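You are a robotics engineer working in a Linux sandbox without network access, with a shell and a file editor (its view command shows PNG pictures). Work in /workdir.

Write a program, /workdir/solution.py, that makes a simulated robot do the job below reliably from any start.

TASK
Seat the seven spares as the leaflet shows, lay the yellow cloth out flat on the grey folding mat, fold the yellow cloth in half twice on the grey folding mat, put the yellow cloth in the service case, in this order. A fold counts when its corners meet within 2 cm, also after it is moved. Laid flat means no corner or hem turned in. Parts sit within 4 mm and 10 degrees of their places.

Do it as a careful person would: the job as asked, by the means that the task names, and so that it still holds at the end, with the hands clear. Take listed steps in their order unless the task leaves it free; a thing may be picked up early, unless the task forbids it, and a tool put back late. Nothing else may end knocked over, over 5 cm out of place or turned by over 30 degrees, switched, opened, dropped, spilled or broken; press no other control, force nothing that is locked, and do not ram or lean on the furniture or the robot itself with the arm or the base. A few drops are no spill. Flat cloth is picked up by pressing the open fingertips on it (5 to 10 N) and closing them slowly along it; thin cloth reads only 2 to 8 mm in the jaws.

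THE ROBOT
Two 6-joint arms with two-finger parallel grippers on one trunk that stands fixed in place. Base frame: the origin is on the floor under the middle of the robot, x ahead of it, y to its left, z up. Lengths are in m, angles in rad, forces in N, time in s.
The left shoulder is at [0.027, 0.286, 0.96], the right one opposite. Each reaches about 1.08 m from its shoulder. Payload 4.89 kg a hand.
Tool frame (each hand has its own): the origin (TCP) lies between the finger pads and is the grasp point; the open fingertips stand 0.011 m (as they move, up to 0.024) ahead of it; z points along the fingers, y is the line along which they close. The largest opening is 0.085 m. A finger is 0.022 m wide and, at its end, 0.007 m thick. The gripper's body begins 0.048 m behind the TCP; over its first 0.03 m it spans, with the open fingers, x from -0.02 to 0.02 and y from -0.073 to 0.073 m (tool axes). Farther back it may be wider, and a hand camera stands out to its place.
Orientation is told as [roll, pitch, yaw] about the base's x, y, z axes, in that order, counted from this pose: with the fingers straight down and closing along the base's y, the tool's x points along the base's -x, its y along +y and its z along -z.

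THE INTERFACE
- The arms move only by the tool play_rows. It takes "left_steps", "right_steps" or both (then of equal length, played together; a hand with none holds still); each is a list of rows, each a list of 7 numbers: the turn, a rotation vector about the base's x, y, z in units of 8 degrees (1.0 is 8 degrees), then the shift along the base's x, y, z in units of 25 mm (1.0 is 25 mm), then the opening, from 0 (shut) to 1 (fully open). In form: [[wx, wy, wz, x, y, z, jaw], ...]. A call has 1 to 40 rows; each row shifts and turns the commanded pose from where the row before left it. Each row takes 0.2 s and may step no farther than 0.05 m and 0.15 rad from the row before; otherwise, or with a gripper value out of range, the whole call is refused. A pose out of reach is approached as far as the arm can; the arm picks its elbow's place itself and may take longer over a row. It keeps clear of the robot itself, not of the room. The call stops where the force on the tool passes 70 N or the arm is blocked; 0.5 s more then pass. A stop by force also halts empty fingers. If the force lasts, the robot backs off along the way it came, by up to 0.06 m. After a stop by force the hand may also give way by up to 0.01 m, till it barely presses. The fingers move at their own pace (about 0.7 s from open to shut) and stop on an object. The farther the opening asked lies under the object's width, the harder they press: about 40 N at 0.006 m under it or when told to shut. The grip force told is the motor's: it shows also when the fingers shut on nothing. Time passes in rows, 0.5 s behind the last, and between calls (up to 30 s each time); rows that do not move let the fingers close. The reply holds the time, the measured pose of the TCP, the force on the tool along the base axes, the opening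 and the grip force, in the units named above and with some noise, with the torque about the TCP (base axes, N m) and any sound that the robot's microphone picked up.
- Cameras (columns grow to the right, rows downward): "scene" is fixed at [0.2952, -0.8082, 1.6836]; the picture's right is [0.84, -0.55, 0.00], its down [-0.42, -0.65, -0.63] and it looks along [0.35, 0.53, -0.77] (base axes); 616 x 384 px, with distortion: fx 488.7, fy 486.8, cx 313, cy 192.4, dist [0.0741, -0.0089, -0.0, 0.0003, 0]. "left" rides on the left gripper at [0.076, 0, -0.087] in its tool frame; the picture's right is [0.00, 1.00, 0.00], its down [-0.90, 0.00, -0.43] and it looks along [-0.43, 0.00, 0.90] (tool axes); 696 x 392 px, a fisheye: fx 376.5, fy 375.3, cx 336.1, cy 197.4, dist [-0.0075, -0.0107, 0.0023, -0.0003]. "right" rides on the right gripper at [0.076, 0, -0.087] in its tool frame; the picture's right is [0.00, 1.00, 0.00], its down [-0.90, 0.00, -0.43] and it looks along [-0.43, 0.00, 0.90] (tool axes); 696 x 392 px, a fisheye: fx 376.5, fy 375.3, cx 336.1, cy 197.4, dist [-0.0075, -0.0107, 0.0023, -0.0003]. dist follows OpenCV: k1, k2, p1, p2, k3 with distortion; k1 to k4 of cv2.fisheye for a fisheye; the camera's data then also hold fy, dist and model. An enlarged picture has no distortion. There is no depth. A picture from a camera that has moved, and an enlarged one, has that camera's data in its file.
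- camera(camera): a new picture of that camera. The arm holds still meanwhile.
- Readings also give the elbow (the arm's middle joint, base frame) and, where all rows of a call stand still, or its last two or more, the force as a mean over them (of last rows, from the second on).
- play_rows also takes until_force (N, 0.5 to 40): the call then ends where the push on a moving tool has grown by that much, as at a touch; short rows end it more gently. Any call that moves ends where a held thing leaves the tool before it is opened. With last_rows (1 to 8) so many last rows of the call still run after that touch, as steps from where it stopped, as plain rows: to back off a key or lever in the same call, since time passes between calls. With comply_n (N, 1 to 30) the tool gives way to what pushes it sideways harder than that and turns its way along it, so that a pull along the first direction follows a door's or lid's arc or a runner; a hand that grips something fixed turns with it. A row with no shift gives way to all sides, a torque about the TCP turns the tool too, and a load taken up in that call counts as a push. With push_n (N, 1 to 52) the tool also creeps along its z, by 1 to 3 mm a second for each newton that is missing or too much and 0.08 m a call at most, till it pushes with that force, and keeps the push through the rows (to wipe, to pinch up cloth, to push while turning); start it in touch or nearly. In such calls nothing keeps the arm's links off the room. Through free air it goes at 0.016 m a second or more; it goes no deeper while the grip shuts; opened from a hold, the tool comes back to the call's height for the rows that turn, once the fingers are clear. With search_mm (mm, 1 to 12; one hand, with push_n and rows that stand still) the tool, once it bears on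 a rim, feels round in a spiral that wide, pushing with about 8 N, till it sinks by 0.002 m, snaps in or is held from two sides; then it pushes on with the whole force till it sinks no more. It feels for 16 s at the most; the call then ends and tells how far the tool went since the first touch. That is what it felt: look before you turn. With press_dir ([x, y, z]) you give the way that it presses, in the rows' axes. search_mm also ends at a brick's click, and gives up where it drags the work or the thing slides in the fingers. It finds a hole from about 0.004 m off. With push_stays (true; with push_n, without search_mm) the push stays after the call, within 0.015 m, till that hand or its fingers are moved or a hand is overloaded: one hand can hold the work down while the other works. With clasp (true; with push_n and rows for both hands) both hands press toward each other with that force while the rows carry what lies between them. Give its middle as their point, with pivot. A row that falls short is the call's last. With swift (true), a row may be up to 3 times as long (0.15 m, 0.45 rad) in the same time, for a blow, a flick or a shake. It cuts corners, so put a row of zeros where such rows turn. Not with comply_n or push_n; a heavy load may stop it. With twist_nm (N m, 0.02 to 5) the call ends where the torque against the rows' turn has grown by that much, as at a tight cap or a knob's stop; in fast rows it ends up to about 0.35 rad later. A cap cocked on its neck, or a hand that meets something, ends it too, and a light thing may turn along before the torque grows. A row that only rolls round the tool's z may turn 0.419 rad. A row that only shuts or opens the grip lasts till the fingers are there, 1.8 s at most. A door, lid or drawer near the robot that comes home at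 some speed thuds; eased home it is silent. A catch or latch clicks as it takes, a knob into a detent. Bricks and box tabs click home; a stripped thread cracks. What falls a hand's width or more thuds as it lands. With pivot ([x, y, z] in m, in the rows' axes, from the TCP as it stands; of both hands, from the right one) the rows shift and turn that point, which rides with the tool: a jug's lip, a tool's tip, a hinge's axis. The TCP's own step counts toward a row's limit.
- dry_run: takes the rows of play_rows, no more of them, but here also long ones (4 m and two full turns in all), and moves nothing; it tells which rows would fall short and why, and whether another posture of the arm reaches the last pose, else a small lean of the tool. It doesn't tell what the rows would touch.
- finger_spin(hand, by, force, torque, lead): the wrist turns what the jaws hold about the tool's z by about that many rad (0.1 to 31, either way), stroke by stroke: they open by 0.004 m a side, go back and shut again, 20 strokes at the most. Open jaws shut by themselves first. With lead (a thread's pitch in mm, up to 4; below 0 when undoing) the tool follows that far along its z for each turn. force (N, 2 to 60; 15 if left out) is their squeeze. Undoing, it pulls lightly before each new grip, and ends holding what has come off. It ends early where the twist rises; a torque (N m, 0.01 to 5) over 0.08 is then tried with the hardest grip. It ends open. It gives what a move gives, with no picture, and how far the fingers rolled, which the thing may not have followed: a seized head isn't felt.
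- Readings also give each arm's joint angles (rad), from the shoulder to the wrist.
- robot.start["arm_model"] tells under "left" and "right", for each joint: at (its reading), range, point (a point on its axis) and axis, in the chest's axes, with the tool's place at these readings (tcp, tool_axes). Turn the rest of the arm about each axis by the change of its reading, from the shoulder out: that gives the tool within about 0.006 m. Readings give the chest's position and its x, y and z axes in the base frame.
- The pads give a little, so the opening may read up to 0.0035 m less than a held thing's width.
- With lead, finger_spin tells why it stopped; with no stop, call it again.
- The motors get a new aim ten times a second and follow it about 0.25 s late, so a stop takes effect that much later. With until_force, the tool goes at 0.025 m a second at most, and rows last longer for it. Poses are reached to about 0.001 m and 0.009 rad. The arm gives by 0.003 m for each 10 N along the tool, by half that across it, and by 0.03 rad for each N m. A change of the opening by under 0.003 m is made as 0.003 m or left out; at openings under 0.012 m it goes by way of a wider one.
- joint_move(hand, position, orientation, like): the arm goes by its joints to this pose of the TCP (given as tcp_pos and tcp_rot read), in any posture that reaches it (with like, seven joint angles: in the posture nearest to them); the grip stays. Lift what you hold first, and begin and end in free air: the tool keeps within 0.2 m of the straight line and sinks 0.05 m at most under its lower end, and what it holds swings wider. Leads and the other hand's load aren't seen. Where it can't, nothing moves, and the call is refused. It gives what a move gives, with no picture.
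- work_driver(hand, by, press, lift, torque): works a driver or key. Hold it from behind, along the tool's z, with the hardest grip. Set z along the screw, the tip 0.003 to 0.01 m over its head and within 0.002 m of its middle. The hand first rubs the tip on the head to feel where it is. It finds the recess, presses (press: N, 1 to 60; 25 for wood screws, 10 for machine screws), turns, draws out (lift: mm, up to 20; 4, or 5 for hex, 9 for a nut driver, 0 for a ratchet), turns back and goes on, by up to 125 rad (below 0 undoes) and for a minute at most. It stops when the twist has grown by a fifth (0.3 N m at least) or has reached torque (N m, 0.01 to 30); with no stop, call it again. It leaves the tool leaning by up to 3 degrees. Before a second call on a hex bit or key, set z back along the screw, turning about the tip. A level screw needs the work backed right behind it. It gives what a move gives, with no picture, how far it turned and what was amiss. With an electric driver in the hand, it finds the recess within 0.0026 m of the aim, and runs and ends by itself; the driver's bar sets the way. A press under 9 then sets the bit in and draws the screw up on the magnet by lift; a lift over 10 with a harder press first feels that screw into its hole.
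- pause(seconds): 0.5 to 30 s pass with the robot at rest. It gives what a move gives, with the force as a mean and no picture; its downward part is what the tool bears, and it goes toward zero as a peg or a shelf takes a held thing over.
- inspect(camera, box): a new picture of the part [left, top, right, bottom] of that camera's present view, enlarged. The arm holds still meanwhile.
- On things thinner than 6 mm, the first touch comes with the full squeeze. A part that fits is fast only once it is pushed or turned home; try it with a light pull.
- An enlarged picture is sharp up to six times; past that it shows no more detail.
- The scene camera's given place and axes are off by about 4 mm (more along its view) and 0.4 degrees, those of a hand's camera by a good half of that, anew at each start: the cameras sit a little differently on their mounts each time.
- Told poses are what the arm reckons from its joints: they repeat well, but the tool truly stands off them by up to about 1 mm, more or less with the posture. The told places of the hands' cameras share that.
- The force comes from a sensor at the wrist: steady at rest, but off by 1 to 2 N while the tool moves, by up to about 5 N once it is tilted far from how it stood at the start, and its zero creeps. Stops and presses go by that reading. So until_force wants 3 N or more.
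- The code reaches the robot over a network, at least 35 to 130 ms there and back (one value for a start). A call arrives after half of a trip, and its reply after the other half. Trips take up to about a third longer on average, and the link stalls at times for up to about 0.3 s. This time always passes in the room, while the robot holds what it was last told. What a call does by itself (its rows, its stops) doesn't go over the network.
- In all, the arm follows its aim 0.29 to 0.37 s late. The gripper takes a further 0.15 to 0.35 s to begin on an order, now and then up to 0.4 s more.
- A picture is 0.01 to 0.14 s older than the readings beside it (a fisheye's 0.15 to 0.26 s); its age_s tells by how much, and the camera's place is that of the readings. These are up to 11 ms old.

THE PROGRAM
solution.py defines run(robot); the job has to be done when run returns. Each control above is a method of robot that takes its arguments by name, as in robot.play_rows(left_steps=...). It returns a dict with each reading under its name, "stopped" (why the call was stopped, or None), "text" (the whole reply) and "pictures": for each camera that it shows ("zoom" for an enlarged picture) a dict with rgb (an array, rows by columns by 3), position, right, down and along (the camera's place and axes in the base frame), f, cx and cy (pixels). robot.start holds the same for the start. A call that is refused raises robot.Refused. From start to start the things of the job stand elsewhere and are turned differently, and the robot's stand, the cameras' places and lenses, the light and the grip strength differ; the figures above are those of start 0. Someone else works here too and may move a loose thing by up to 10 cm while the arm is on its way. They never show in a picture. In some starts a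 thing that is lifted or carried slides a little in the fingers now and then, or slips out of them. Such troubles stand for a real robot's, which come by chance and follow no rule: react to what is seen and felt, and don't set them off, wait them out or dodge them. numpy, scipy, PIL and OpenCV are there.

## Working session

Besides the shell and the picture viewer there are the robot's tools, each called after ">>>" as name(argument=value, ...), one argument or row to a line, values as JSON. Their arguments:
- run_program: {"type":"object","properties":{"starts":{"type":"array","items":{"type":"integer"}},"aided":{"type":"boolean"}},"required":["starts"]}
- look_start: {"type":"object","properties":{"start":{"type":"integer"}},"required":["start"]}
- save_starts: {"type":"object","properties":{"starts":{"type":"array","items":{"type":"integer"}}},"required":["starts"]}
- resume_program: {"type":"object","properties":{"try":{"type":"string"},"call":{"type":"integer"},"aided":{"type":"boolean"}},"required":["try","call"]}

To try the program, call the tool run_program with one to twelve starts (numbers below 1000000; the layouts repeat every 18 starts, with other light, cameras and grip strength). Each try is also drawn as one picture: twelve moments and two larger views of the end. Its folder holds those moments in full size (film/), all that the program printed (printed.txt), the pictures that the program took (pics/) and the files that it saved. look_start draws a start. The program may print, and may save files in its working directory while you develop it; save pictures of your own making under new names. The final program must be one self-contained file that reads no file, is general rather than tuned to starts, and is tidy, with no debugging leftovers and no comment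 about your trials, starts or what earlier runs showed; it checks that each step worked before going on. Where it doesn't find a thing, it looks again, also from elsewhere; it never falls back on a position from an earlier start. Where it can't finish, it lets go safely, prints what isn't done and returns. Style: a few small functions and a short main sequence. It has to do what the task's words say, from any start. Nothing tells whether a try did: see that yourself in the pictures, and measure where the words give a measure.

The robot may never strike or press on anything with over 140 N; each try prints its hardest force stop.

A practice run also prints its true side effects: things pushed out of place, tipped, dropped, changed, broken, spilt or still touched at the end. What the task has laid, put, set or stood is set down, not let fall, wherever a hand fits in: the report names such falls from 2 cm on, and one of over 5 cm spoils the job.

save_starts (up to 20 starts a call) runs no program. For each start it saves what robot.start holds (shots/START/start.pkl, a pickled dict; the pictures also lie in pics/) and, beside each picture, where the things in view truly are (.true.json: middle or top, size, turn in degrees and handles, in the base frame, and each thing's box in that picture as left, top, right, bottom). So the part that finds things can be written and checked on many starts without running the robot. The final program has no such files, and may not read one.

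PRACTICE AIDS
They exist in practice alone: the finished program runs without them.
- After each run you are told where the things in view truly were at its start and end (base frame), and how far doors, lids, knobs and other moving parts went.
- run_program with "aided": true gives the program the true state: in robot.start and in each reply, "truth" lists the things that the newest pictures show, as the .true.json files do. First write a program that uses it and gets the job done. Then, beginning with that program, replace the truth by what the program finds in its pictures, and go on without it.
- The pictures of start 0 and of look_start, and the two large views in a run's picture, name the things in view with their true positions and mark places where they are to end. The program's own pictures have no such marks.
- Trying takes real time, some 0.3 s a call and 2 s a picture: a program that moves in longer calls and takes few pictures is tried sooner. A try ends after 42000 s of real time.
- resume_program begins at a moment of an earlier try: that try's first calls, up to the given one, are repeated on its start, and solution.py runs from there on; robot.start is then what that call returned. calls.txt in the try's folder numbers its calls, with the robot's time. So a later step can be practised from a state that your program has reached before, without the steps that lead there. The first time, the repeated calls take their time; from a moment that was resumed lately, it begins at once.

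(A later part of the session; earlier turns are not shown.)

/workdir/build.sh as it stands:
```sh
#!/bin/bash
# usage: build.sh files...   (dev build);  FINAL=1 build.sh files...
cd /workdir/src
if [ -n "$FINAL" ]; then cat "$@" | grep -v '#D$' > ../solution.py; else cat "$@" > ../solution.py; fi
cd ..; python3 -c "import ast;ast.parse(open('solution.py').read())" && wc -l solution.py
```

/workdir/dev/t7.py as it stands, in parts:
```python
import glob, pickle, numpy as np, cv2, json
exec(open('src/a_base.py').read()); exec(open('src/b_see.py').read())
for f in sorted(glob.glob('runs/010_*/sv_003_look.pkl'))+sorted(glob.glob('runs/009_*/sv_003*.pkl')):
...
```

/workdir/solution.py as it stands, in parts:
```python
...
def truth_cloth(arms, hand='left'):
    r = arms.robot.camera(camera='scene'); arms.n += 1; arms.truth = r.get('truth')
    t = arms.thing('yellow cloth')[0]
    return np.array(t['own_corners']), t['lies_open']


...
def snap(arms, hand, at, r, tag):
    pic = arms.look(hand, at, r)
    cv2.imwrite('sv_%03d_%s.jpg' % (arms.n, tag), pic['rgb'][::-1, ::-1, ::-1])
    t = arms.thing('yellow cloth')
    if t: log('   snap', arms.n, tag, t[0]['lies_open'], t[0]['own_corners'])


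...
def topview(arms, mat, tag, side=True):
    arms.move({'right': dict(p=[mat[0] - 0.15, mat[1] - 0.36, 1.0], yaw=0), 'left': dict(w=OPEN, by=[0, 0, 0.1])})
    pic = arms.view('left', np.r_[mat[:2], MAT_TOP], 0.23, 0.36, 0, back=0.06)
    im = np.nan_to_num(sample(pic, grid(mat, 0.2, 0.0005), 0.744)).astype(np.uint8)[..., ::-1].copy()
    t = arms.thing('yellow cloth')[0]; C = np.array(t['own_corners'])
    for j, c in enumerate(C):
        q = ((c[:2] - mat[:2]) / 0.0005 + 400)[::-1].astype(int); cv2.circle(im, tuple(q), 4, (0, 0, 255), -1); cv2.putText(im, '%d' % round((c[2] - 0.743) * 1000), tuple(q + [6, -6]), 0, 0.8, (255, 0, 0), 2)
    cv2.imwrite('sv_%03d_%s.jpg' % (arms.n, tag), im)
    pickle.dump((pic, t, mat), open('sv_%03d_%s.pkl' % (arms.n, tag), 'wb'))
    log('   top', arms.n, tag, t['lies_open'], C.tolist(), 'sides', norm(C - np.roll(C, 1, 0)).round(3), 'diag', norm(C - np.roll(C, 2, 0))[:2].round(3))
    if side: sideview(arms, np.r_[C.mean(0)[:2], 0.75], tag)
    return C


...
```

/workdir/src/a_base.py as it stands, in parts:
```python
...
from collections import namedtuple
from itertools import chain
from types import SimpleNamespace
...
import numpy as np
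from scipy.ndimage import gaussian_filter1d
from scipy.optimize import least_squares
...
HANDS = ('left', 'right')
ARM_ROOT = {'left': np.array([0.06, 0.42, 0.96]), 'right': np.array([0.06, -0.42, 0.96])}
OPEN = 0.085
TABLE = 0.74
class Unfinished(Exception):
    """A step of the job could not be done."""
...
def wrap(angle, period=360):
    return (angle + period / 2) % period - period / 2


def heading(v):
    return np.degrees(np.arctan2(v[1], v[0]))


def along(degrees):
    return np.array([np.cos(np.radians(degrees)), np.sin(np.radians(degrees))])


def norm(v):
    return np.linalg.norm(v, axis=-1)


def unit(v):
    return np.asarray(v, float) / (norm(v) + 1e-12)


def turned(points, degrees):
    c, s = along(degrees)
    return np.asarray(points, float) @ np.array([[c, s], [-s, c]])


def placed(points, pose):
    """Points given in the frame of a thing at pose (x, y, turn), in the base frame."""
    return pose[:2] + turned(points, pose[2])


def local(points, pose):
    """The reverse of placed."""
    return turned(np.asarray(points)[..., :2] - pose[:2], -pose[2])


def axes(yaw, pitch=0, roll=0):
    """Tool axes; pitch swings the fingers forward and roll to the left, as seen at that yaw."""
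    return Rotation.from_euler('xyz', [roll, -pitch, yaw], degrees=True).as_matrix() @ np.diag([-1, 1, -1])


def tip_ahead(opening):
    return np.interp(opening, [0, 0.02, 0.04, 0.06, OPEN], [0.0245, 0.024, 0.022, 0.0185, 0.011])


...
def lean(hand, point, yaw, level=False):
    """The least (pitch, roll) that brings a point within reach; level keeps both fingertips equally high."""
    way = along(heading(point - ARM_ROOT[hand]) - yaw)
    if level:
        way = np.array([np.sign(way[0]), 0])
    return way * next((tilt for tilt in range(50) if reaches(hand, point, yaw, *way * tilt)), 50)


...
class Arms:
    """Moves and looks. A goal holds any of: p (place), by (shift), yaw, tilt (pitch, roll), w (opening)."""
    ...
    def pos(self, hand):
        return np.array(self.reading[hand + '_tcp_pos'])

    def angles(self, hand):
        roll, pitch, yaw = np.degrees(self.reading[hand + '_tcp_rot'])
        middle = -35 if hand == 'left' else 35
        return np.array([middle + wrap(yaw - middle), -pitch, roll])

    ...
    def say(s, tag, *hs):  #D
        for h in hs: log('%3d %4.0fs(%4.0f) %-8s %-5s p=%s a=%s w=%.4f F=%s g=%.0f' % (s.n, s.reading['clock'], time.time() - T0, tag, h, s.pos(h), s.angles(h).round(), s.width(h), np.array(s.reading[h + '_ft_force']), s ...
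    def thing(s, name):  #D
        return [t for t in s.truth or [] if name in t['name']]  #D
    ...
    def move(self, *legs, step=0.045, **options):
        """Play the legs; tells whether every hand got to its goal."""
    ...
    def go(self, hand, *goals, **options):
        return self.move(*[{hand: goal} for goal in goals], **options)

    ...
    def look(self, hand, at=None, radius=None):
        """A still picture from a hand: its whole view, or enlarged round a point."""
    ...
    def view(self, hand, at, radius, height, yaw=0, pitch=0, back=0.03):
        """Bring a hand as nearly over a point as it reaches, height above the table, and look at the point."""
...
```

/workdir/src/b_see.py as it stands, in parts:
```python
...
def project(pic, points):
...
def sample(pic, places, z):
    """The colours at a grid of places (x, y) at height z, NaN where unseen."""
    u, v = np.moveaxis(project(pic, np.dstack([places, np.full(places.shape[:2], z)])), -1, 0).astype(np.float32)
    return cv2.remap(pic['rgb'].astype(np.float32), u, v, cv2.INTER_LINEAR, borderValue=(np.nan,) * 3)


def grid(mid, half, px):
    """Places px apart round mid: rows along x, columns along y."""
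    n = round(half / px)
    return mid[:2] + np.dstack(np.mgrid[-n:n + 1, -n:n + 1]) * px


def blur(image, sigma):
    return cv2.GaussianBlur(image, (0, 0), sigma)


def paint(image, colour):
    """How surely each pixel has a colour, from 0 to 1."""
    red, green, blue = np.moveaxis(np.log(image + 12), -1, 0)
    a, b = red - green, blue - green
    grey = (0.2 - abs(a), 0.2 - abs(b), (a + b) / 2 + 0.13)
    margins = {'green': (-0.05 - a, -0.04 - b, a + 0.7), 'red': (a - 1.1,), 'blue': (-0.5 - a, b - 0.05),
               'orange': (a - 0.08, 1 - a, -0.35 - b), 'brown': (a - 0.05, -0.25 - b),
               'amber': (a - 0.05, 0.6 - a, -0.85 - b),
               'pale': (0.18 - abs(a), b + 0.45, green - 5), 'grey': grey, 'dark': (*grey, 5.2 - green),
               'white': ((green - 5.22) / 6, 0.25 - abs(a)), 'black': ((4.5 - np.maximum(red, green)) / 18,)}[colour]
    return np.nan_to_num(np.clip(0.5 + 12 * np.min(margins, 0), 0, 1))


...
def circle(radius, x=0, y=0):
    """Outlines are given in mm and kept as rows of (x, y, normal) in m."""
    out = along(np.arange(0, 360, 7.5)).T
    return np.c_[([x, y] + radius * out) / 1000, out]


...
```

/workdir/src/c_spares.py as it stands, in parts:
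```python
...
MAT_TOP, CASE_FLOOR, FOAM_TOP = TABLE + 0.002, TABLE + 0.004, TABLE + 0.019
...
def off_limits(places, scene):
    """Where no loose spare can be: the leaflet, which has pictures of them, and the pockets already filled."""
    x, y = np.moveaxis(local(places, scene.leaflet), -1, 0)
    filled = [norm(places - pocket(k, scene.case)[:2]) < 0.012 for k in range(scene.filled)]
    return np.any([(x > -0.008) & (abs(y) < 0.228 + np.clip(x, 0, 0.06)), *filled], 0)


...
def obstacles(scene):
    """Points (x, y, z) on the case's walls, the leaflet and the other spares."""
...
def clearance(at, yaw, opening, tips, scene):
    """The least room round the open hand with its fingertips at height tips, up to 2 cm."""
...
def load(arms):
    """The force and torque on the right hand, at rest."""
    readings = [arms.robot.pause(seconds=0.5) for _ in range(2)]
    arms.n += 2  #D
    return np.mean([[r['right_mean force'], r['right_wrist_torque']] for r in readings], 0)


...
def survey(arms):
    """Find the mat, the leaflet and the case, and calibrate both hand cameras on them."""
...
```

```bash
cd /workdir; python3 - <<'E'
s=open('src/b_see.py').read()
s=s.replace("""'amber': (a - 0.05, 0.6 - a, -0.85 - b),
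""","""'amber': (a - 0.05, 0.6 - a, -0.85 - b), 'yellow': (a + 0.02, 0.45 - a, -0.6 - b),
""")
open('src/b_see.py','w').write(s)
E
cat > src/d_see.py <<'E'


# ---------------------------------------------------------------- seeing the cloth

CLOTH, CLOTH_TOP = 0.273, MAT_TOP + 0.002
SIDE = {'left': 1, 'right': -1}
Tip = namedtuple('Tip', 'at out flaw index', defaults=(0, 0))
Cloth = namedtuple('Cloth', 'outline area tips pic')


def cross(a, b):
    return a[..., 0] * b[..., 1] - a[..., 1] * b[..., 0]


def fit_line(points):
    """A point on the best line, its direction from the first point to the last, and the largest miss."""
    middle = points.mean(0)
    way = np.linalg.svd(points - middle, full_matrices=False)[2][0]
    return middle, way * np.sign(way @ (points[-1] - points[0])), abs(cross(points - middle, way)).max()


def meet(a, b):
    return a[0] + a[1] * cross(b[0] - a[0], b[1]) / (cross(a[1], b[1]) + 1e-9)


def tips_of(outline):
    """The outline's sharp turns; the flaw tells how unlike a true corner each one looks."""
    before, after = outline - np.roll(outline, 12, 0), np.roll(outline, -12, 0) - outline
    turn = np.arctan2(cross(before, after), (before * after).sum(1))
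    tips = []
    for i in np.flatnonzero((turn > 0.6) & (turn == maximum_filter1d(turn, 25, mode='wrap'))):
        a, b = (fit_line(outline.take(i + way * np.arange(4, 24), 0, mode='wrap')) for way in (-1, 1))
        angle = np.degrees(np.arccos(np.clip(a[1] @ b[1], -1, 1)))
        flaw = max(0, (angle - 98) / 10, (75 - angle) / 40) + norm(meet(a, b) - outline[i]) / 0.004 + max(a[2], b[2]) / 0.003
        tips.append(Tip(outline[i], -unit(a[1] + b[1]), min(flaw, 9), i))
    return tips


def trace(pic, mid, half, scene, px=0.0006):
    """The largest yellow patch near mid, with its outline anticlockwise in 1 mm steps; None if there is none."""
    places = grid(mid, half, px)
    mask = (paint(blur(sample(pic, places, CLOTH_TOP), 1), 'yellow') > 0.5) & ~off_limits(places, scene)
    _, patches = cv2.connectedComponents(cv2.morphologyEx(np.uint8(mask), cv2.MORPH_CLOSE, np.ones((5, 5))))
    sizes = np.bincount(patches[mask], minlength=1)
    if sizes.max() * px ** 2 < 0.005:
        return None
    border = cv2.findContours(np.uint8(patches == sizes.argmax()), cv2.RETR_EXTERNAL, cv2.CHAIN_APPROX_NONE)[0][0][:, 0]
    points = gaussian_filter1d(places[border[:, 1], border[:, 0]], 1, axis=0, mode='wrap')
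    area = cross(points, np.roll(points, -1, 0)).sum() / 2
    points = points[::int(np.sign(area))]
    way = np.r_[0, norm(np.diff(points, axis=0)).cumsum()]
    outline = np.c_[tuple(np.interp(np.arange(0, way[-1], 0.001), way, part) for part in points.T)]
    return Cloth(outline, abs(area) / CLOTH ** 2, tips_of(outline), pic)


def stand_by(arms, hand, scene):
    """Take an empty hand out of the other's way."""
    here, spot = arms.pos(hand), np.r_[np.maximum(scene.mat[:2] + [-0.15, SIDE[hand] * 0.38], [0.42, -1]), TABLE + 0.26]
    if norm(here - spot) > 0.02:
        arms.go(hand, dict(p=[*here[:2], max(here[2], TABLE + 0.2)]), dict(p=spot, yaw=0))


def see_cloth(arms, scene, at, hand='left', radius=0.24):
    """The cloth from above, the view centred on it; None if it is not near at."""
    for _ in range(3):
        arms.jaw[hand] = OPEN
        cloth = trace(arms.view(hand, np.r_[at[:2], CLOTH_TOP], radius, 0.16 + radius, back=0.33 * radius), at, radius + 0.04, scene)
        if cloth is None:
            return None
        middle = (cloth.outline.min(0) + cloth.outline.max(0)) / 2
        pixels = project(cloth.pic, np.c_[cloth.outline, np.full(len(cloth.outline), CLOTH_TOP)])
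        if pixels.min() > 8 and (pixels < np.subtract(cloth.pic['rgb'].shape[1::-1], 8)).all() and norm(middle - at[:2]) < 0.09:
            break
        at = middle
    draw(arms, cloth, middle, hand)  #D
    return cloth


def find_cloth(arms, scene, at):
    """The cloth near at or anywhere else on the table."""
    places = [at, *placed([[0, 0.28], [0, 0], [0.15, 0.3], [0, -0.3], [0, -0.6], [0, 0.55]], scene.mat)]
    for place in places:
        hand = 'left' if place[1] > scene.mat[1] - 0.2 else 'right'
        stand_by(arms, HANDS[hand == 'left'], scene)
        cloth = see_cloth(arms, scene, place, hand)
        if cloth:
            return cloth
    raise Unfinished('the cloth was not found')


def corners_of(cloth):
    """Where the cloth's four sides would meet: near right, far right, far left, near left."""
    centre, _, turn = cv2.minAreaRect(np.float32(cloth.outline))
    sides = []
    for way in wrap(turn, 90) + np.array([180, -90, 0, 90]):
        out, across = local(cloth.outline, np.r_[centre, way]).T
        on_side = np.flatnonzero((out > 0) & (abs(across) < 0.7 * abs(across).max()))
        sides.append(fit_line(cloth.outline[on_side]))
    return np.array([meet(a, b) for a, b in zip(sides, sides[1:] + sides[:1])])


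def dents(cloth):
    """The corners and stretches of hem that fall short of the cloth's four sides."""
    corners, found = corners_of(cloth), []
    for before, corner, after in zip(np.roll(corners, 1, 0), corners, np.roll(corners, -1, 0)):
        found.append(Tip(corner, unit(unit(corner - before) + unit(corner - after))))
        found += [Tip(at, turned(unit(after - corner), -90)) for at in np.linspace(corner, after, 12)[2:-2]]
    depth = [-cv2.pointPolygonTest(np.float32(cloth.outline * 1000), tuple(tip.at * 1000), True) / 1000 for tip in found]
    log('   dents', np.round(np.array(depth[::9]) * 1000, 1), np.round(np.reshape(depth, (4, 9))[:, 1:].max(1) * 1000, 1), 'sides', sides_of(corners).round(3), 'diag', norm(corners[:2] - corners[2:]).round(3))  #D
    return [tip for tip, short in zip(found, depth) if short > 0.007]


def sides_of(corners):
    return norm(corners - np.roll(corners, -1, 0))


def on_mat(points, scene):
    return abs(local(points, scene.mat)).max() < 0.181


def edge_near(arms, hand, tip):
    """The cloth's outermost point at a tip, from close by; None if no edge is there any more."""
    pic = arms.look(hand, np.r_[tip.at, CLOTH_TOP], 0.04)
    steps = np.dstack(np.mgrid[-0.03:0.02:0.0004, -0.014:0.014:0.0004])
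    yellow = steps[paint(blur(sample(pic, placed(steps, np.r_[tip.at, heading(tip.out)]), CLOTH_TOP), 1), 'yellow') > 0.5]
    if len(yellow) < 100 or yellow[:, 0].max() > 0.019:
        log('   no edge', hand, len(yellow))  #D
        return None
    log('   edge', hand, (yellow[:, 0].max() * 1000).round(1), (yellow[yellow[:, 0] > yellow[:, 0].max() - 0.006, 1].mean() * 1000).round(1))  #D
    return placed([yellow[:, 0].max(), yellow[yellow[:, 0] > yellow[:, 0].max() - 0.006, 1].mean()], np.r_[tip.at, heading(tip.out)])


def draw(arms, cloth, mid, tag):  #D
    im = np.nan_to_num(sample(cloth.pic, grid(mid, 0.21, 0.0006), CLOTH_TOP)).astype(np.uint8)[..., ::-1].copy()  #D
    cr = lambda p: tuple(int(v) for v in ((np.asarray(p)[:2] - mid[:2]) / 0.0006 + 350)[::-1])  #D
    for t in cloth.tips: cv2.circle(im, cr(t.at), 9, (255, 0, 0), 2); cv2.putText(im, '%.1f' % t.flaw, cr(t.at + 0.02 * t.out - [-0.005, 0.015]), 0, 1, (255, 255, 255), 3)  #D
    tr = (arms.thing('yellow cloth') or [None])[0]  #D
    for c in tr['own_corners'] if tr else []: cv2.circle(im, cr(c), 7, (0, 0, 255), -1); cv2.putText(im, '%d' % round((c[2] - 0.743) * 1000), cr(np.add(c, [0.008, 0.005, 0])), 0, 0.9, (0, 0, 255), 2)  #D
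    cv2.imwrite('sv_%03d_%s.jpg' % (arms.n, tag), im); pickle.dump((cloth.pic, tr, mid), open('sv_%03d_%s.pkl' % (arms.n, tag), 'wb'))  #D
    log('   cloth', arms.n, tag, 'area %.2f' % cloth.area, tr and tr['lies_open'], tr and tr['own_corners'])  #D
E
cat > src/e_flat.py <<'E'


# ---------------------------------------------------------------- handling the cloth

def tips_at(hand, at, z, yaw, opening):
    """The goal that sets both fingertips at height z, either side of a point."""
    tilt = lean(hand, np.r_[at, z + 0.06], yaw, level=True)
    frame = axes(yaw, *tilt)
    return dict(p=np.r_[at, z + 0.008 * abs(frame[2, 0])] - frame[:, 2] * tip_ahead(opening), yaw=yaw, tilt=tilt, w=opening)


def raised(goals, dz, **leg):
    return {**{hand: {**goal, 'p': goal['p'] + [0, 0, dz]} for hand, goal in goals.items()}, **leg}


def each(hands, n=None, **goal):
    return {**dict.fromkeys(hands, goal), 'n': n} if n else dict.fromkeys(hands, goal)


def has_cloth(arms, hand):
    return arms.jaw[hand] == 0 and arms.width(hand) > 0.0009


def hand_yaw(hand, tip, usual, scene):
    """The yaw that closes the fingers most nearly across a tip, near the usual one, and what it costs in awkwardness."""
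    def cost(yaw):
        pitch = abs(lean(hand, np.r_[tip.at, MAT_TOP + 0.06], yaw, level=True)[0])
        room = clearance(tip.at - 0.015 * tip.out, yaw, 0.042, MAT_TOP, scene)
        camera = norm(obstacles(scene) - [*tip.at - 0.076 * along(yaw), TABLE + 0.11 - 0.0015 * pitch]).min()
        return (abs(wrap(yaw - 90 - heading(tip.out), 180)) / 30 + max(0, abs(yaw - usual) - 75) / 30 + max(0, pitch - 20) / 5
                + 9 * (room < 0.003) + 9 * (camera < 0.035))

    yaws = -35 * SIDE[hand] + wrap(heading(tip.out) + np.arange(0, 360, 15) + 35 * SIDE[hand])
    return min((cost(yaw), yaw) for yaw in yaws if abs(yaw + 35 * SIDE[hand]) < 145)[::-1]


def hover(arms, goals):
    """Bring hands from wherever they are to 6 cm over their goals; tells whether they got there."""
    far = {hand: goal for hand, goal in goals.items() if norm((arms.pos(hand) - goal['p'])[:2]) > 0.06}
    rise = {hand: dict(by=[0, 0, max(0, TABLE + 0.16 - arms.pos(hand)[2])]) for hand in far}
    return arms.move(*([rise, raised(far, 0.14)] if far else []), raised(goals, 0.06))


def pinch(arms, tips, yaws, opening=0.04):
    """Pinch the cloth at tips: one finger presses on it while the other ploughs the edge up against that one."""
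    for _ in range(3):
        hands = [hand for hand in tips if not has_cloth(arms, hand)]
        outs = {hand: along(yaws[hand] + 90) * np.sign(along(yaws[hand] + 90) @ tips[hand].out) for hand in hands}

        def goals(places):
            return {hand: tips_at(hand, places[hand] - outs[hand] * (opening / 2 - 0.003), MAT_TOP + 0.004, yaws[hand], opening)
                    for hand in hands}

        if not hover(arms, goals({hand: tips[hand].at for hand in hands})):
            return False
        places = {hand: edge_near(arms, hand, tips[hand]) for hand in hands}
        if any(place is None for place in places.values()):
            return False
        down = goals(places)
        for hand in hands:
            down[hand]['tilt'][1] = -1.5 * along(yaws[hand] + 90) @ outs[hand]
        arms.move(raised(down, 0.025), raised(down, 0.006, step=0.01), raised(down, 0, n=3))
        closing = {hand: dict(by=[*outs[hand] * (0.014 - opening) / 2, 0], w=0.014) for hand in hands}
        arms.move(each(hands, 4), {**closing, 'n': 5}, each(hands, w=0), push_n=7)
        arms.move(each(hands, 2, by=[0, 0, 0.02]))
        arms.say('pinch', *hands)  #D
        if all(has_cloth(arms, hand) for hand in tips):
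            return True
    return False


def release(arms):
    """Lower whatever holds the cloth to the table, open it and lift it clear."""
    for hand in HANDS:
        if arms.jaw[hand] == 0:
            if has_cloth(arms, hand) and arms.pos(hand)[2] > TABLE + 0.05:
                arms.go(hand, dict(p=[*arms.pos(hand)[:2], TABLE + 0.04]), step=0.005, until_force=4)
            arms.go(hand, dict(w=0.04), dict(by=[0, 0, 0.06]))


def sweep(arms, tips, z, start, opening=0.022):
    """Skim outward from start inside the tips, just over the cloth, which unrolls what is curled up there."""
    def goals(out, w):
        return {hand: tips_at(hand, tip.at + tip.out * out, z, arms.angles(hand)[0], w) for hand, tip in tips.items()}

    first = [raised(goals(-start, 0), 0.002, step=0.012)]
    if opening:
        first += [raised(goals(opening / 2 - start, opening), 0.002, n=3), each(tips, 2)]
    arms.move(*first, {**goals(0.02 + opening / 2, opening), 'step': 0.008}, each(tips, 2, by=[0, 0, 0.05]))
    arms.jaw.update(dict.fromkeys(tips, opening or 0.02))


def nearer_hand(at, scene):
    return 'left' if at[1] > scene.mat[1] - 0.2 and norm(at - ARM_ROOT['left'][:2]) < norm(at - ARM_ROOT['right'][:2]) + 0.15 else 'right'


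def smooth(arms, scene, tips, z=CLOTH_TOP + 0.004):
    """Sweep over each of the tips with one shut hand."""
    for tip in tips:
        hand = 'left' if tip.at[1] > scene.mat[1] - 0.05 else 'right'
        yaw, cost = hand_yaw(hand, tip._replace(at=tip.at + 0.03 * tip.out), -90 * SIDE[hand], scene)
        stand_by(arms, HANDS[hand == 'left'], scene)
        if cost < 5 and hover(arms, {hand: tips_at(hand, tip.at - 0.06 * tip.out, z, yaw, 0)}):
            sweep(arms, {hand: tip}, z, 0.06, 0)


# ---------------------------------------------------------------- laying the cloth flat

def trail(arms, scene, hand):
    """Let the cloth hang from one hand and draw it out along the mat; tells whether it is still held."""
    def at(y, z):
        return dict(p=[scene.mat[0] - 0.03, scene.mat[1] + y, z], yaw=0)

    here = arms.pos(hand)
    arms.go(hand, dict(p=[*(here[:2] + at(-0.12, 0)['p'][:2]) / 2, TABLE + 0.36]), at(-0.17, TABLE + 0.43), step=0.04)
    if has_cloth(arms, hand):
        arms.go(hand, at(-0.05, TABLE + 0.36), at(0.22, TABLE + 0.08), at(0.28, TABLE + 0.035), step=0.035)
    arms.say('trailed', hand)  #D
    return has_cloth(arms, hand)


def lay(arms, scene, turn_over, widest):
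    """Stretch the cloth between both hands, let it hang before the table and draw it over the edge onto the mat."""
    start, span = (arms.pos('left') + arms.pos('right'))[:2] / 2, (arms.pos('left') - arms.pos('right'))[:2]
    yaws, width, turn = {hand: arms.angles(hand)[0] for hand in HANDS}, norm(span), wrap(heading(span) - 90)
    edge, middle = scene.mat[0] - 0.218, scene.mat[1] + 0.02

    def both(x, z, width, yaw=90, y=middle, skew=0):
        return {hand: dict(p=[*[x, y] + side * along(90 + skew) * width / 2, TABLE + z], yaw=-side * yaw) for hand, side in SIDE.items()}

    legs = []
    for part in 0.25, 0.5, 0.75, 1:
        x, y = start + part * ([edge + 0.1, middle] - start)
        legs.append(both(x, min(0.34, 0.06 + 0.4 * part), width - 0.005, y=y, skew=(1 - part) * turn))
        for hand in HANDS:
            legs[-1][hand]['yaw'] += (1 - part) * (yaws[hand] + 90 * SIDE[hand])
    arms.move(*legs, step=0.04)
    arms.move(both(edge + 0.1, 0.34, max(widest, width)), step=0.005, until_force=3)
    arms.say('taut', *HANDS)  #D
    width = arms.pos('left')[1] - arms.pos('right')[1] - 0.005
    inset = np.clip((CLOTH - width) / 2, 0.012, 0.035)
    end = scene.mat[0] - 0.015 + CLOTH / 2 - inset
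    log('   span %.3f' % width, turn_over, [t['own_corners'] for t in arms.thing('yellow cloth')])  #D
    if not all(has_cloth(arms, hand) for hand in HANDS):
        arms.move(both(end - 0.05, 0.05, width))
        return
    arms.move(both(edge - 0.04, 0.33, width), both(edge - 0.04, 0.08, width), {**both(edge + 0.04, 0.06, width), 'step': 0.04},
              {**both(end - 0.08, 0.05, width), 'step': 0.035}, {**both(end, 0.04, width - 0.004, 45), 'step': 0.02})
    arms.say('laid', *HANDS)  #D
    if turn_over:
        sweep(arms, {hand: Tip(np.array([end + inset, middle + side * (width / 2 + inset)]), unit([1, side])) for hand, side in SIDE.items()},
              CLOTH_TOP + 0.004, inset * 1.414)


def best_pair(cloth, scene, last):
    """The two tips most like neighbouring corners, for the left and the right hand, and the hands' yaws; or None."""
    pairs = []
    for a, b in permutations(cloth.tips, 2):
        span = a.at - b.at
        if 0.18 < norm(span) < 0.3 and abs(wrap(heading(span) - 80)) < 90:
            beyond = cross(span, cloth.outline.mean(0) - b.at) < 0
            first, second = (a, b) if beyond else (b, a)
            hem = np.roll(cloth.outline, -first.index, 0)[:(second.index - first.index) % len(cloth.outline)]
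            again = sum(norm(tip.at - place) < 0.05 for tip in (a, b) for place in last)
            cost = (a.flaw + b.flaw) * (1 if cloth.area < 0.85 else 0.2) + max(0, abs(norm(span) - CLOTH) - 0.005) / 0.015
            cost += abs(cross(hem - b.at, unit(span))).max() / 0.015 + again + abs(wrap(heading(span) - 90)) / 60
            pairs.append((cost + (not beyond) * (1 if cloth.area < 0.85 else 5), len(pairs), a, b, beyond))
    for cost, _, a, b, beyond in sorted(pairs)[:4]:
        tips = dict(left=a, right=b)
        fits = {hand: hand_yaw(hand, tip, heading(a.at - b.at) - 180 * (hand == 'left'), scene) for hand, tip in tips.items()}
        log('   pair %.1f' % cost, a.at, b.at, beyond, fits)  #D
        if max(fit[1] for fit in fits.values()) < 3:
            return tips, {hand: fit[0] for hand, fit in fits.items()}, beyond
    return None


def take_corner(arms, scene, cloth, last):
    """Pinch the likeliest corner with one hand, far from the last grip if there was one; gives that hand or None."""
    def cost(tip):
        return tip.flaw - sum(norm(tip.at - place) for place in last) / 0.02 + hand_yaw(nearer_hand(tip.at, scene), tip, 0, scene)[1]

    tip = min(cloth.tips, key=cost)
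    hand = nearer_hand(tip.at, scene)
    yaw, cost = hand_yaw(hand, tip, 0, scene)
    log('   corner', hand, tip, yaw, cost)  #D
    stand_by(arms, HANDS[hand == 'left'], scene)
    return hand if cost < 8 and pinch(arms, {hand: tip}, {hand: yaw}) else None


def take_neighbour(arms, scene):
    """With the cloth trailing from a corner in the left hand, pinch the next corner, or the hem near it, with the right."""
    held = arms.pos('left')[:2]
    cloth = see_cloth(arms, scene, held - [0, 0.2], 'right')
    if cloth is None or norm(cloth.outline - held).max() < 0.3:
        return False
    reach = norm(cloth.outline - held)
    axis, ring = unit(cloth.outline[reach.argmax()] - held), np.flatnonzero(abs(reach - 0.26) < 0.02)
    widest = ring[abs(cross(cloth.outline[ring] - held, axis)).argmax()]
    hem = Tip(cloth.outline[widest], turned(unit(np.diff(cloth.outline.take([widest - 8, widest + 8], 0, mode='wrap'), axis=0)[0]), -90), 1.5)
    tip = min([hem] + [tip for tip in cloth.tips if 0.21 < norm(tip.at - held) < 0.28], key=lambda tip: tip.flaw)
    yaw, cost = hand_yaw('right', tip, heading(held - tip.at), scene)
    log('   neighbour', tip, yaw, cost)  #D
    return cost < 4 and pinch(arms, {'right': tip}, {'right': yaw})


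def flatten(arms, scene):
    """Lay the cloth out flat on the mat, taking it up again by better corners until it is."""
    at, last, areas, smoothed = placed([0, 0.28], scene.mat), [], [0], False
    for _ in range(14):
        cloth = find_cloth(arms, scene, at)
        at = scene.mat[:2] + [-0.015, 0.02]
        if cloth.area > 0.85:
            flaws = dents(cloth)
            if not flaws and sides_of(corners_of(cloth)).min() > CLOTH - 0.014 and on_mat(cloth.outline, scene):
                return cloth
            if 0 < len(flaws) < 9 and not smoothed:
                smooth(arms, scene, flaws)
                smoothed = True
                continue
        gaining = cloth.area > 0.5 and (len(areas) < 3 or cloth.area > min(0.85, max(areas[:-1]) + 0.05))
        pair = gaining and best_pair(cloth, scene, last)
        areas, smoothed = areas + [cloth.area] if pair else [0], False
        if pair:
            if pinch(arms, *pair[:2]):
                lay(arms, scene, pair[2], 0.25 if cloth.area > 0.85 else 0.3)
        else:
            hand = take_corner(arms, scene, cloth, last if len(last) == 1 else [])
            if hand and trail(arms, scene, hand) and hand == 'left' and take_neighbour(arms, scene):
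                lay(arms, scene, False, 0.3)
        last = [arms.pos(hand)[:2] for hand in HANDS if arms.pos(hand)[2] < TABLE + 0.12]
        release(arms)
    raise Unfinished('the cloth could not be laid flat')
E
cat > src/m_flat.py <<'E'


def run(robot):
    arms = Arms(robot)
    try:
        scene = survey(arms); scene.filled = 7
        pickle.dump((scene.mat, scene.leaflet, scene.case, arms.mount), open('scene.pkl', 'wb'))
        cloth = flatten(arms, scene)
        log('FLAT', arms.n, arms.reading['clock'])
    except Unfinished as e:
        print('not done:', e); log('not done', e)
    except Exception:
        import traceback; log(traceback.format_exc()); print('BUG')
E
sed -i 's/^from itertools import chain/from itertools import chain, permutations/; s/^from scipy.ndimage import gaussian_filter1d/from scipy.ndimage import gaussian_filter1d, maximum_filter1d/' src/a_base.py
./build.sh a_base.py b_see.py c_spares.py d_see.py e_flat.py m_flat.py
cat > dev/t8.py <<'E'
import glob, pickle, os
os.chdir('/tmp'); src=open('/workdir/solution.py').read(); exec(src)
log=print
for f in sorted(glob.glob('/workdir/runs/010_start2/sv_*.pkl')):
    pic,tr,at=pickle.load(open(f,'rb'))
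    mat=np.array([0.638,0.143,0]); case=mat+[-0.018,-0.293,0]
    scene=SimpleNamespace(mat=mat,case=case,leaflet=case+[0.24,0.03,0],loose=[],filled=7)
    t=time.time(); c=trace(pic,np.array(tr['centre'][:2]),0.28,scene)
    print(f[-15:],round(c.area,2),[(t.at.round(3).tolist(),round(t.flaw,1)) for t in c.tips][:4], time.time()-t)
    if c.area>0.85: print(corners_of(c).round(3).tolist(), len(dents(c)))
    t=time.time()
    if c.area>0.5: best_pair(c,scene,[]); print(time.time()-t)
E
python3 dev/t8.py
```

```text
1176 solution.py
sv_003_look.pkl 0.29 [([0.578, 0.295], np.float64(0.9)), ([0.629, 0.288], np.float64(0.4)), ([0.658, 0.401], 9), ([0.658, 0.435], np.float64(6.5))] 0.31862521171569824
sv_011_look.pkl 0.4 [([0.574, 0.119], np.float64(0.8)), ([0.606, 0.132], 9), ([0.655, 0.144], np.float64(0.4)), ([0.687, 0.322], np.float64(0.7))] 0.3714330196380615
sv_018_kite.pkl 0.3 [([0.579, 0.413], np.float64(1.3)), ([0.584, 0.348], 9), ([0.59, 0.27], np.float64(8.2)), ([0.596, 0.192], np.float64(0.5))] 0.30792880058288574
sv_022_look.pkl 0.33 [([0.589, 0.269], 9), ([0.594, 0.191], np.float64(0.4)), ([0.649, 0.191], np.float64(4.8)), ([0.685, 0.19], np.float64(0.9))] 0.25185656547546387
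sv_030_kite.pkl 0.43 [([0.541, 0.21], np.float64(3.0)), ([0.587, 0.122], np.float64(0.8)), ([0.706, 0.183], np.float64(0.9)), ([0.688, 0.279], 9)] 0.23121094703674316
sv_043_look.pkl 0.6 [([0.609, -0.002], np.float64(0.5)), ([0.745, 0.005], np.float64(1.6)), ([0.774, 0.283], np.float64(1.2)), ([0.687, 0.306], np.float64(0.3))] 0.23053216934204102
   pair 1.3 [0.5999 0.269 ] [ 0.6094 -0.0015] True {'left': (np.float64(-134.98544016119752), np.float64(0.0)), 'right': (np.float64(142.4430301095445), np.float64(0.0))}
0.21778512001037598
sv_055_look.pkl 0.96 [([0.483, 0.039], np.float64(0.5)), ([0.755, 0.013], np.float64(1.2)), ([0.783, 0.263], np.float64(0.4)), ([0.518, 0.313], np.float64(0.3))] 0.3816838264465332
   dents [5.8 0.6 7.1 5.7] [0.5 3.6 1.1 1.4] sides [0.263 0.262 0.27  0.273] diag [0.38  0.376]
[[0.477, 0.041], [0.739, 0.012], [0.779, 0.271], [0.512, 0.312]] 1
   pair 0.8 [0.518  0.3126] [0.4831 0.0393] True {'left': (np.float64(-147.51568757917534), np.float64(0.0)), 'right': (np.float64(131.77846203830416), np.float64(0.0))}
0.22342777252197266
sv_066_look.pkl 0.98 [([0.485, 0.018], np.float64(0.6)), ([0.757, 0.003], np.float64(0.8)), ([0.759, 0.269], np.float64(0.4)), ([0.486, 0.265], np.float64(0.5))] 0.26114392280578613
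   dents [ 6.1  4.3 11.5  4.5] [1.7 0.8 2.2 0.5] sides [0.276 0.28  0.277 0.258] diag [0.386 0.385]
[[0.484, 0.012], [0.76, -0.0], [0.761, 0.28], [0.485, 0.27]] 1
   pair 1.8 [0.4856 0.2651] [0.4847 0.0182] True {'left': (np.float64(-138.867236044401), np.float64(0.0)), 'right': (np.float64(137.2230465083136), np.float64(0.0))}
0.22912359237670898
sv_078_look.pkl 0.94 [([0.492, 0.009], np.float64(0.4)), ([0.757, 0.015], np.float64(3.5)), ([0.756, 0.258], np.float64(2.8)), ([0.741, 0.272], np.float64(2.2))] 0.2602272033691406
   dents [ 7.4 -6.9  2.  11.1] [0.3 1.  2.7 2. ] sides [0.267 0.24  0.279 0.28 ] diag [0.37  0.382]
[[0.484, 0.007], [0.75, 0.024], [0.75, 0.264], [0.472, 0.287]] 2
   pair 0.7 [0.4786 0.2775] [0.4918 0.0092] True {'left': (np.float64(-135.6157280045755), np.float64(0.0)), 'right': (np.float64(141.1882076152864), np.float64(0.0))}
0.22550606727600098
sv_089_look.pkl 0.97 [([0.484, 0.031], np.float64(8.6)), ([0.496, 0.014], np.float64(3.2)), ([0.527, 0.008], np.float64(7.6)), ([0.756, 0.001], np.float64(1.0))] 0.3788778781890869
   dents [10.   2.6  7.6  9.4] [0.5 1.4 2.7 0.3] sides [0.273 0.275 0.277 0.259] diag [0.38  0.385]
[[0.486, 0.009], [0.758, -0.001], [0.759, 0.274], [0.482, 0.269]] 3
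   pair 2.5 [0.7535 0.2686] [0.4824 0.2586] True {'left': (np.float64(-166.58877982139165), np.float64(1.5)), 'right': (np.float64(43.39510786688675), np.float64(9.473903143468002e-16))}
0.22853541374206543
```

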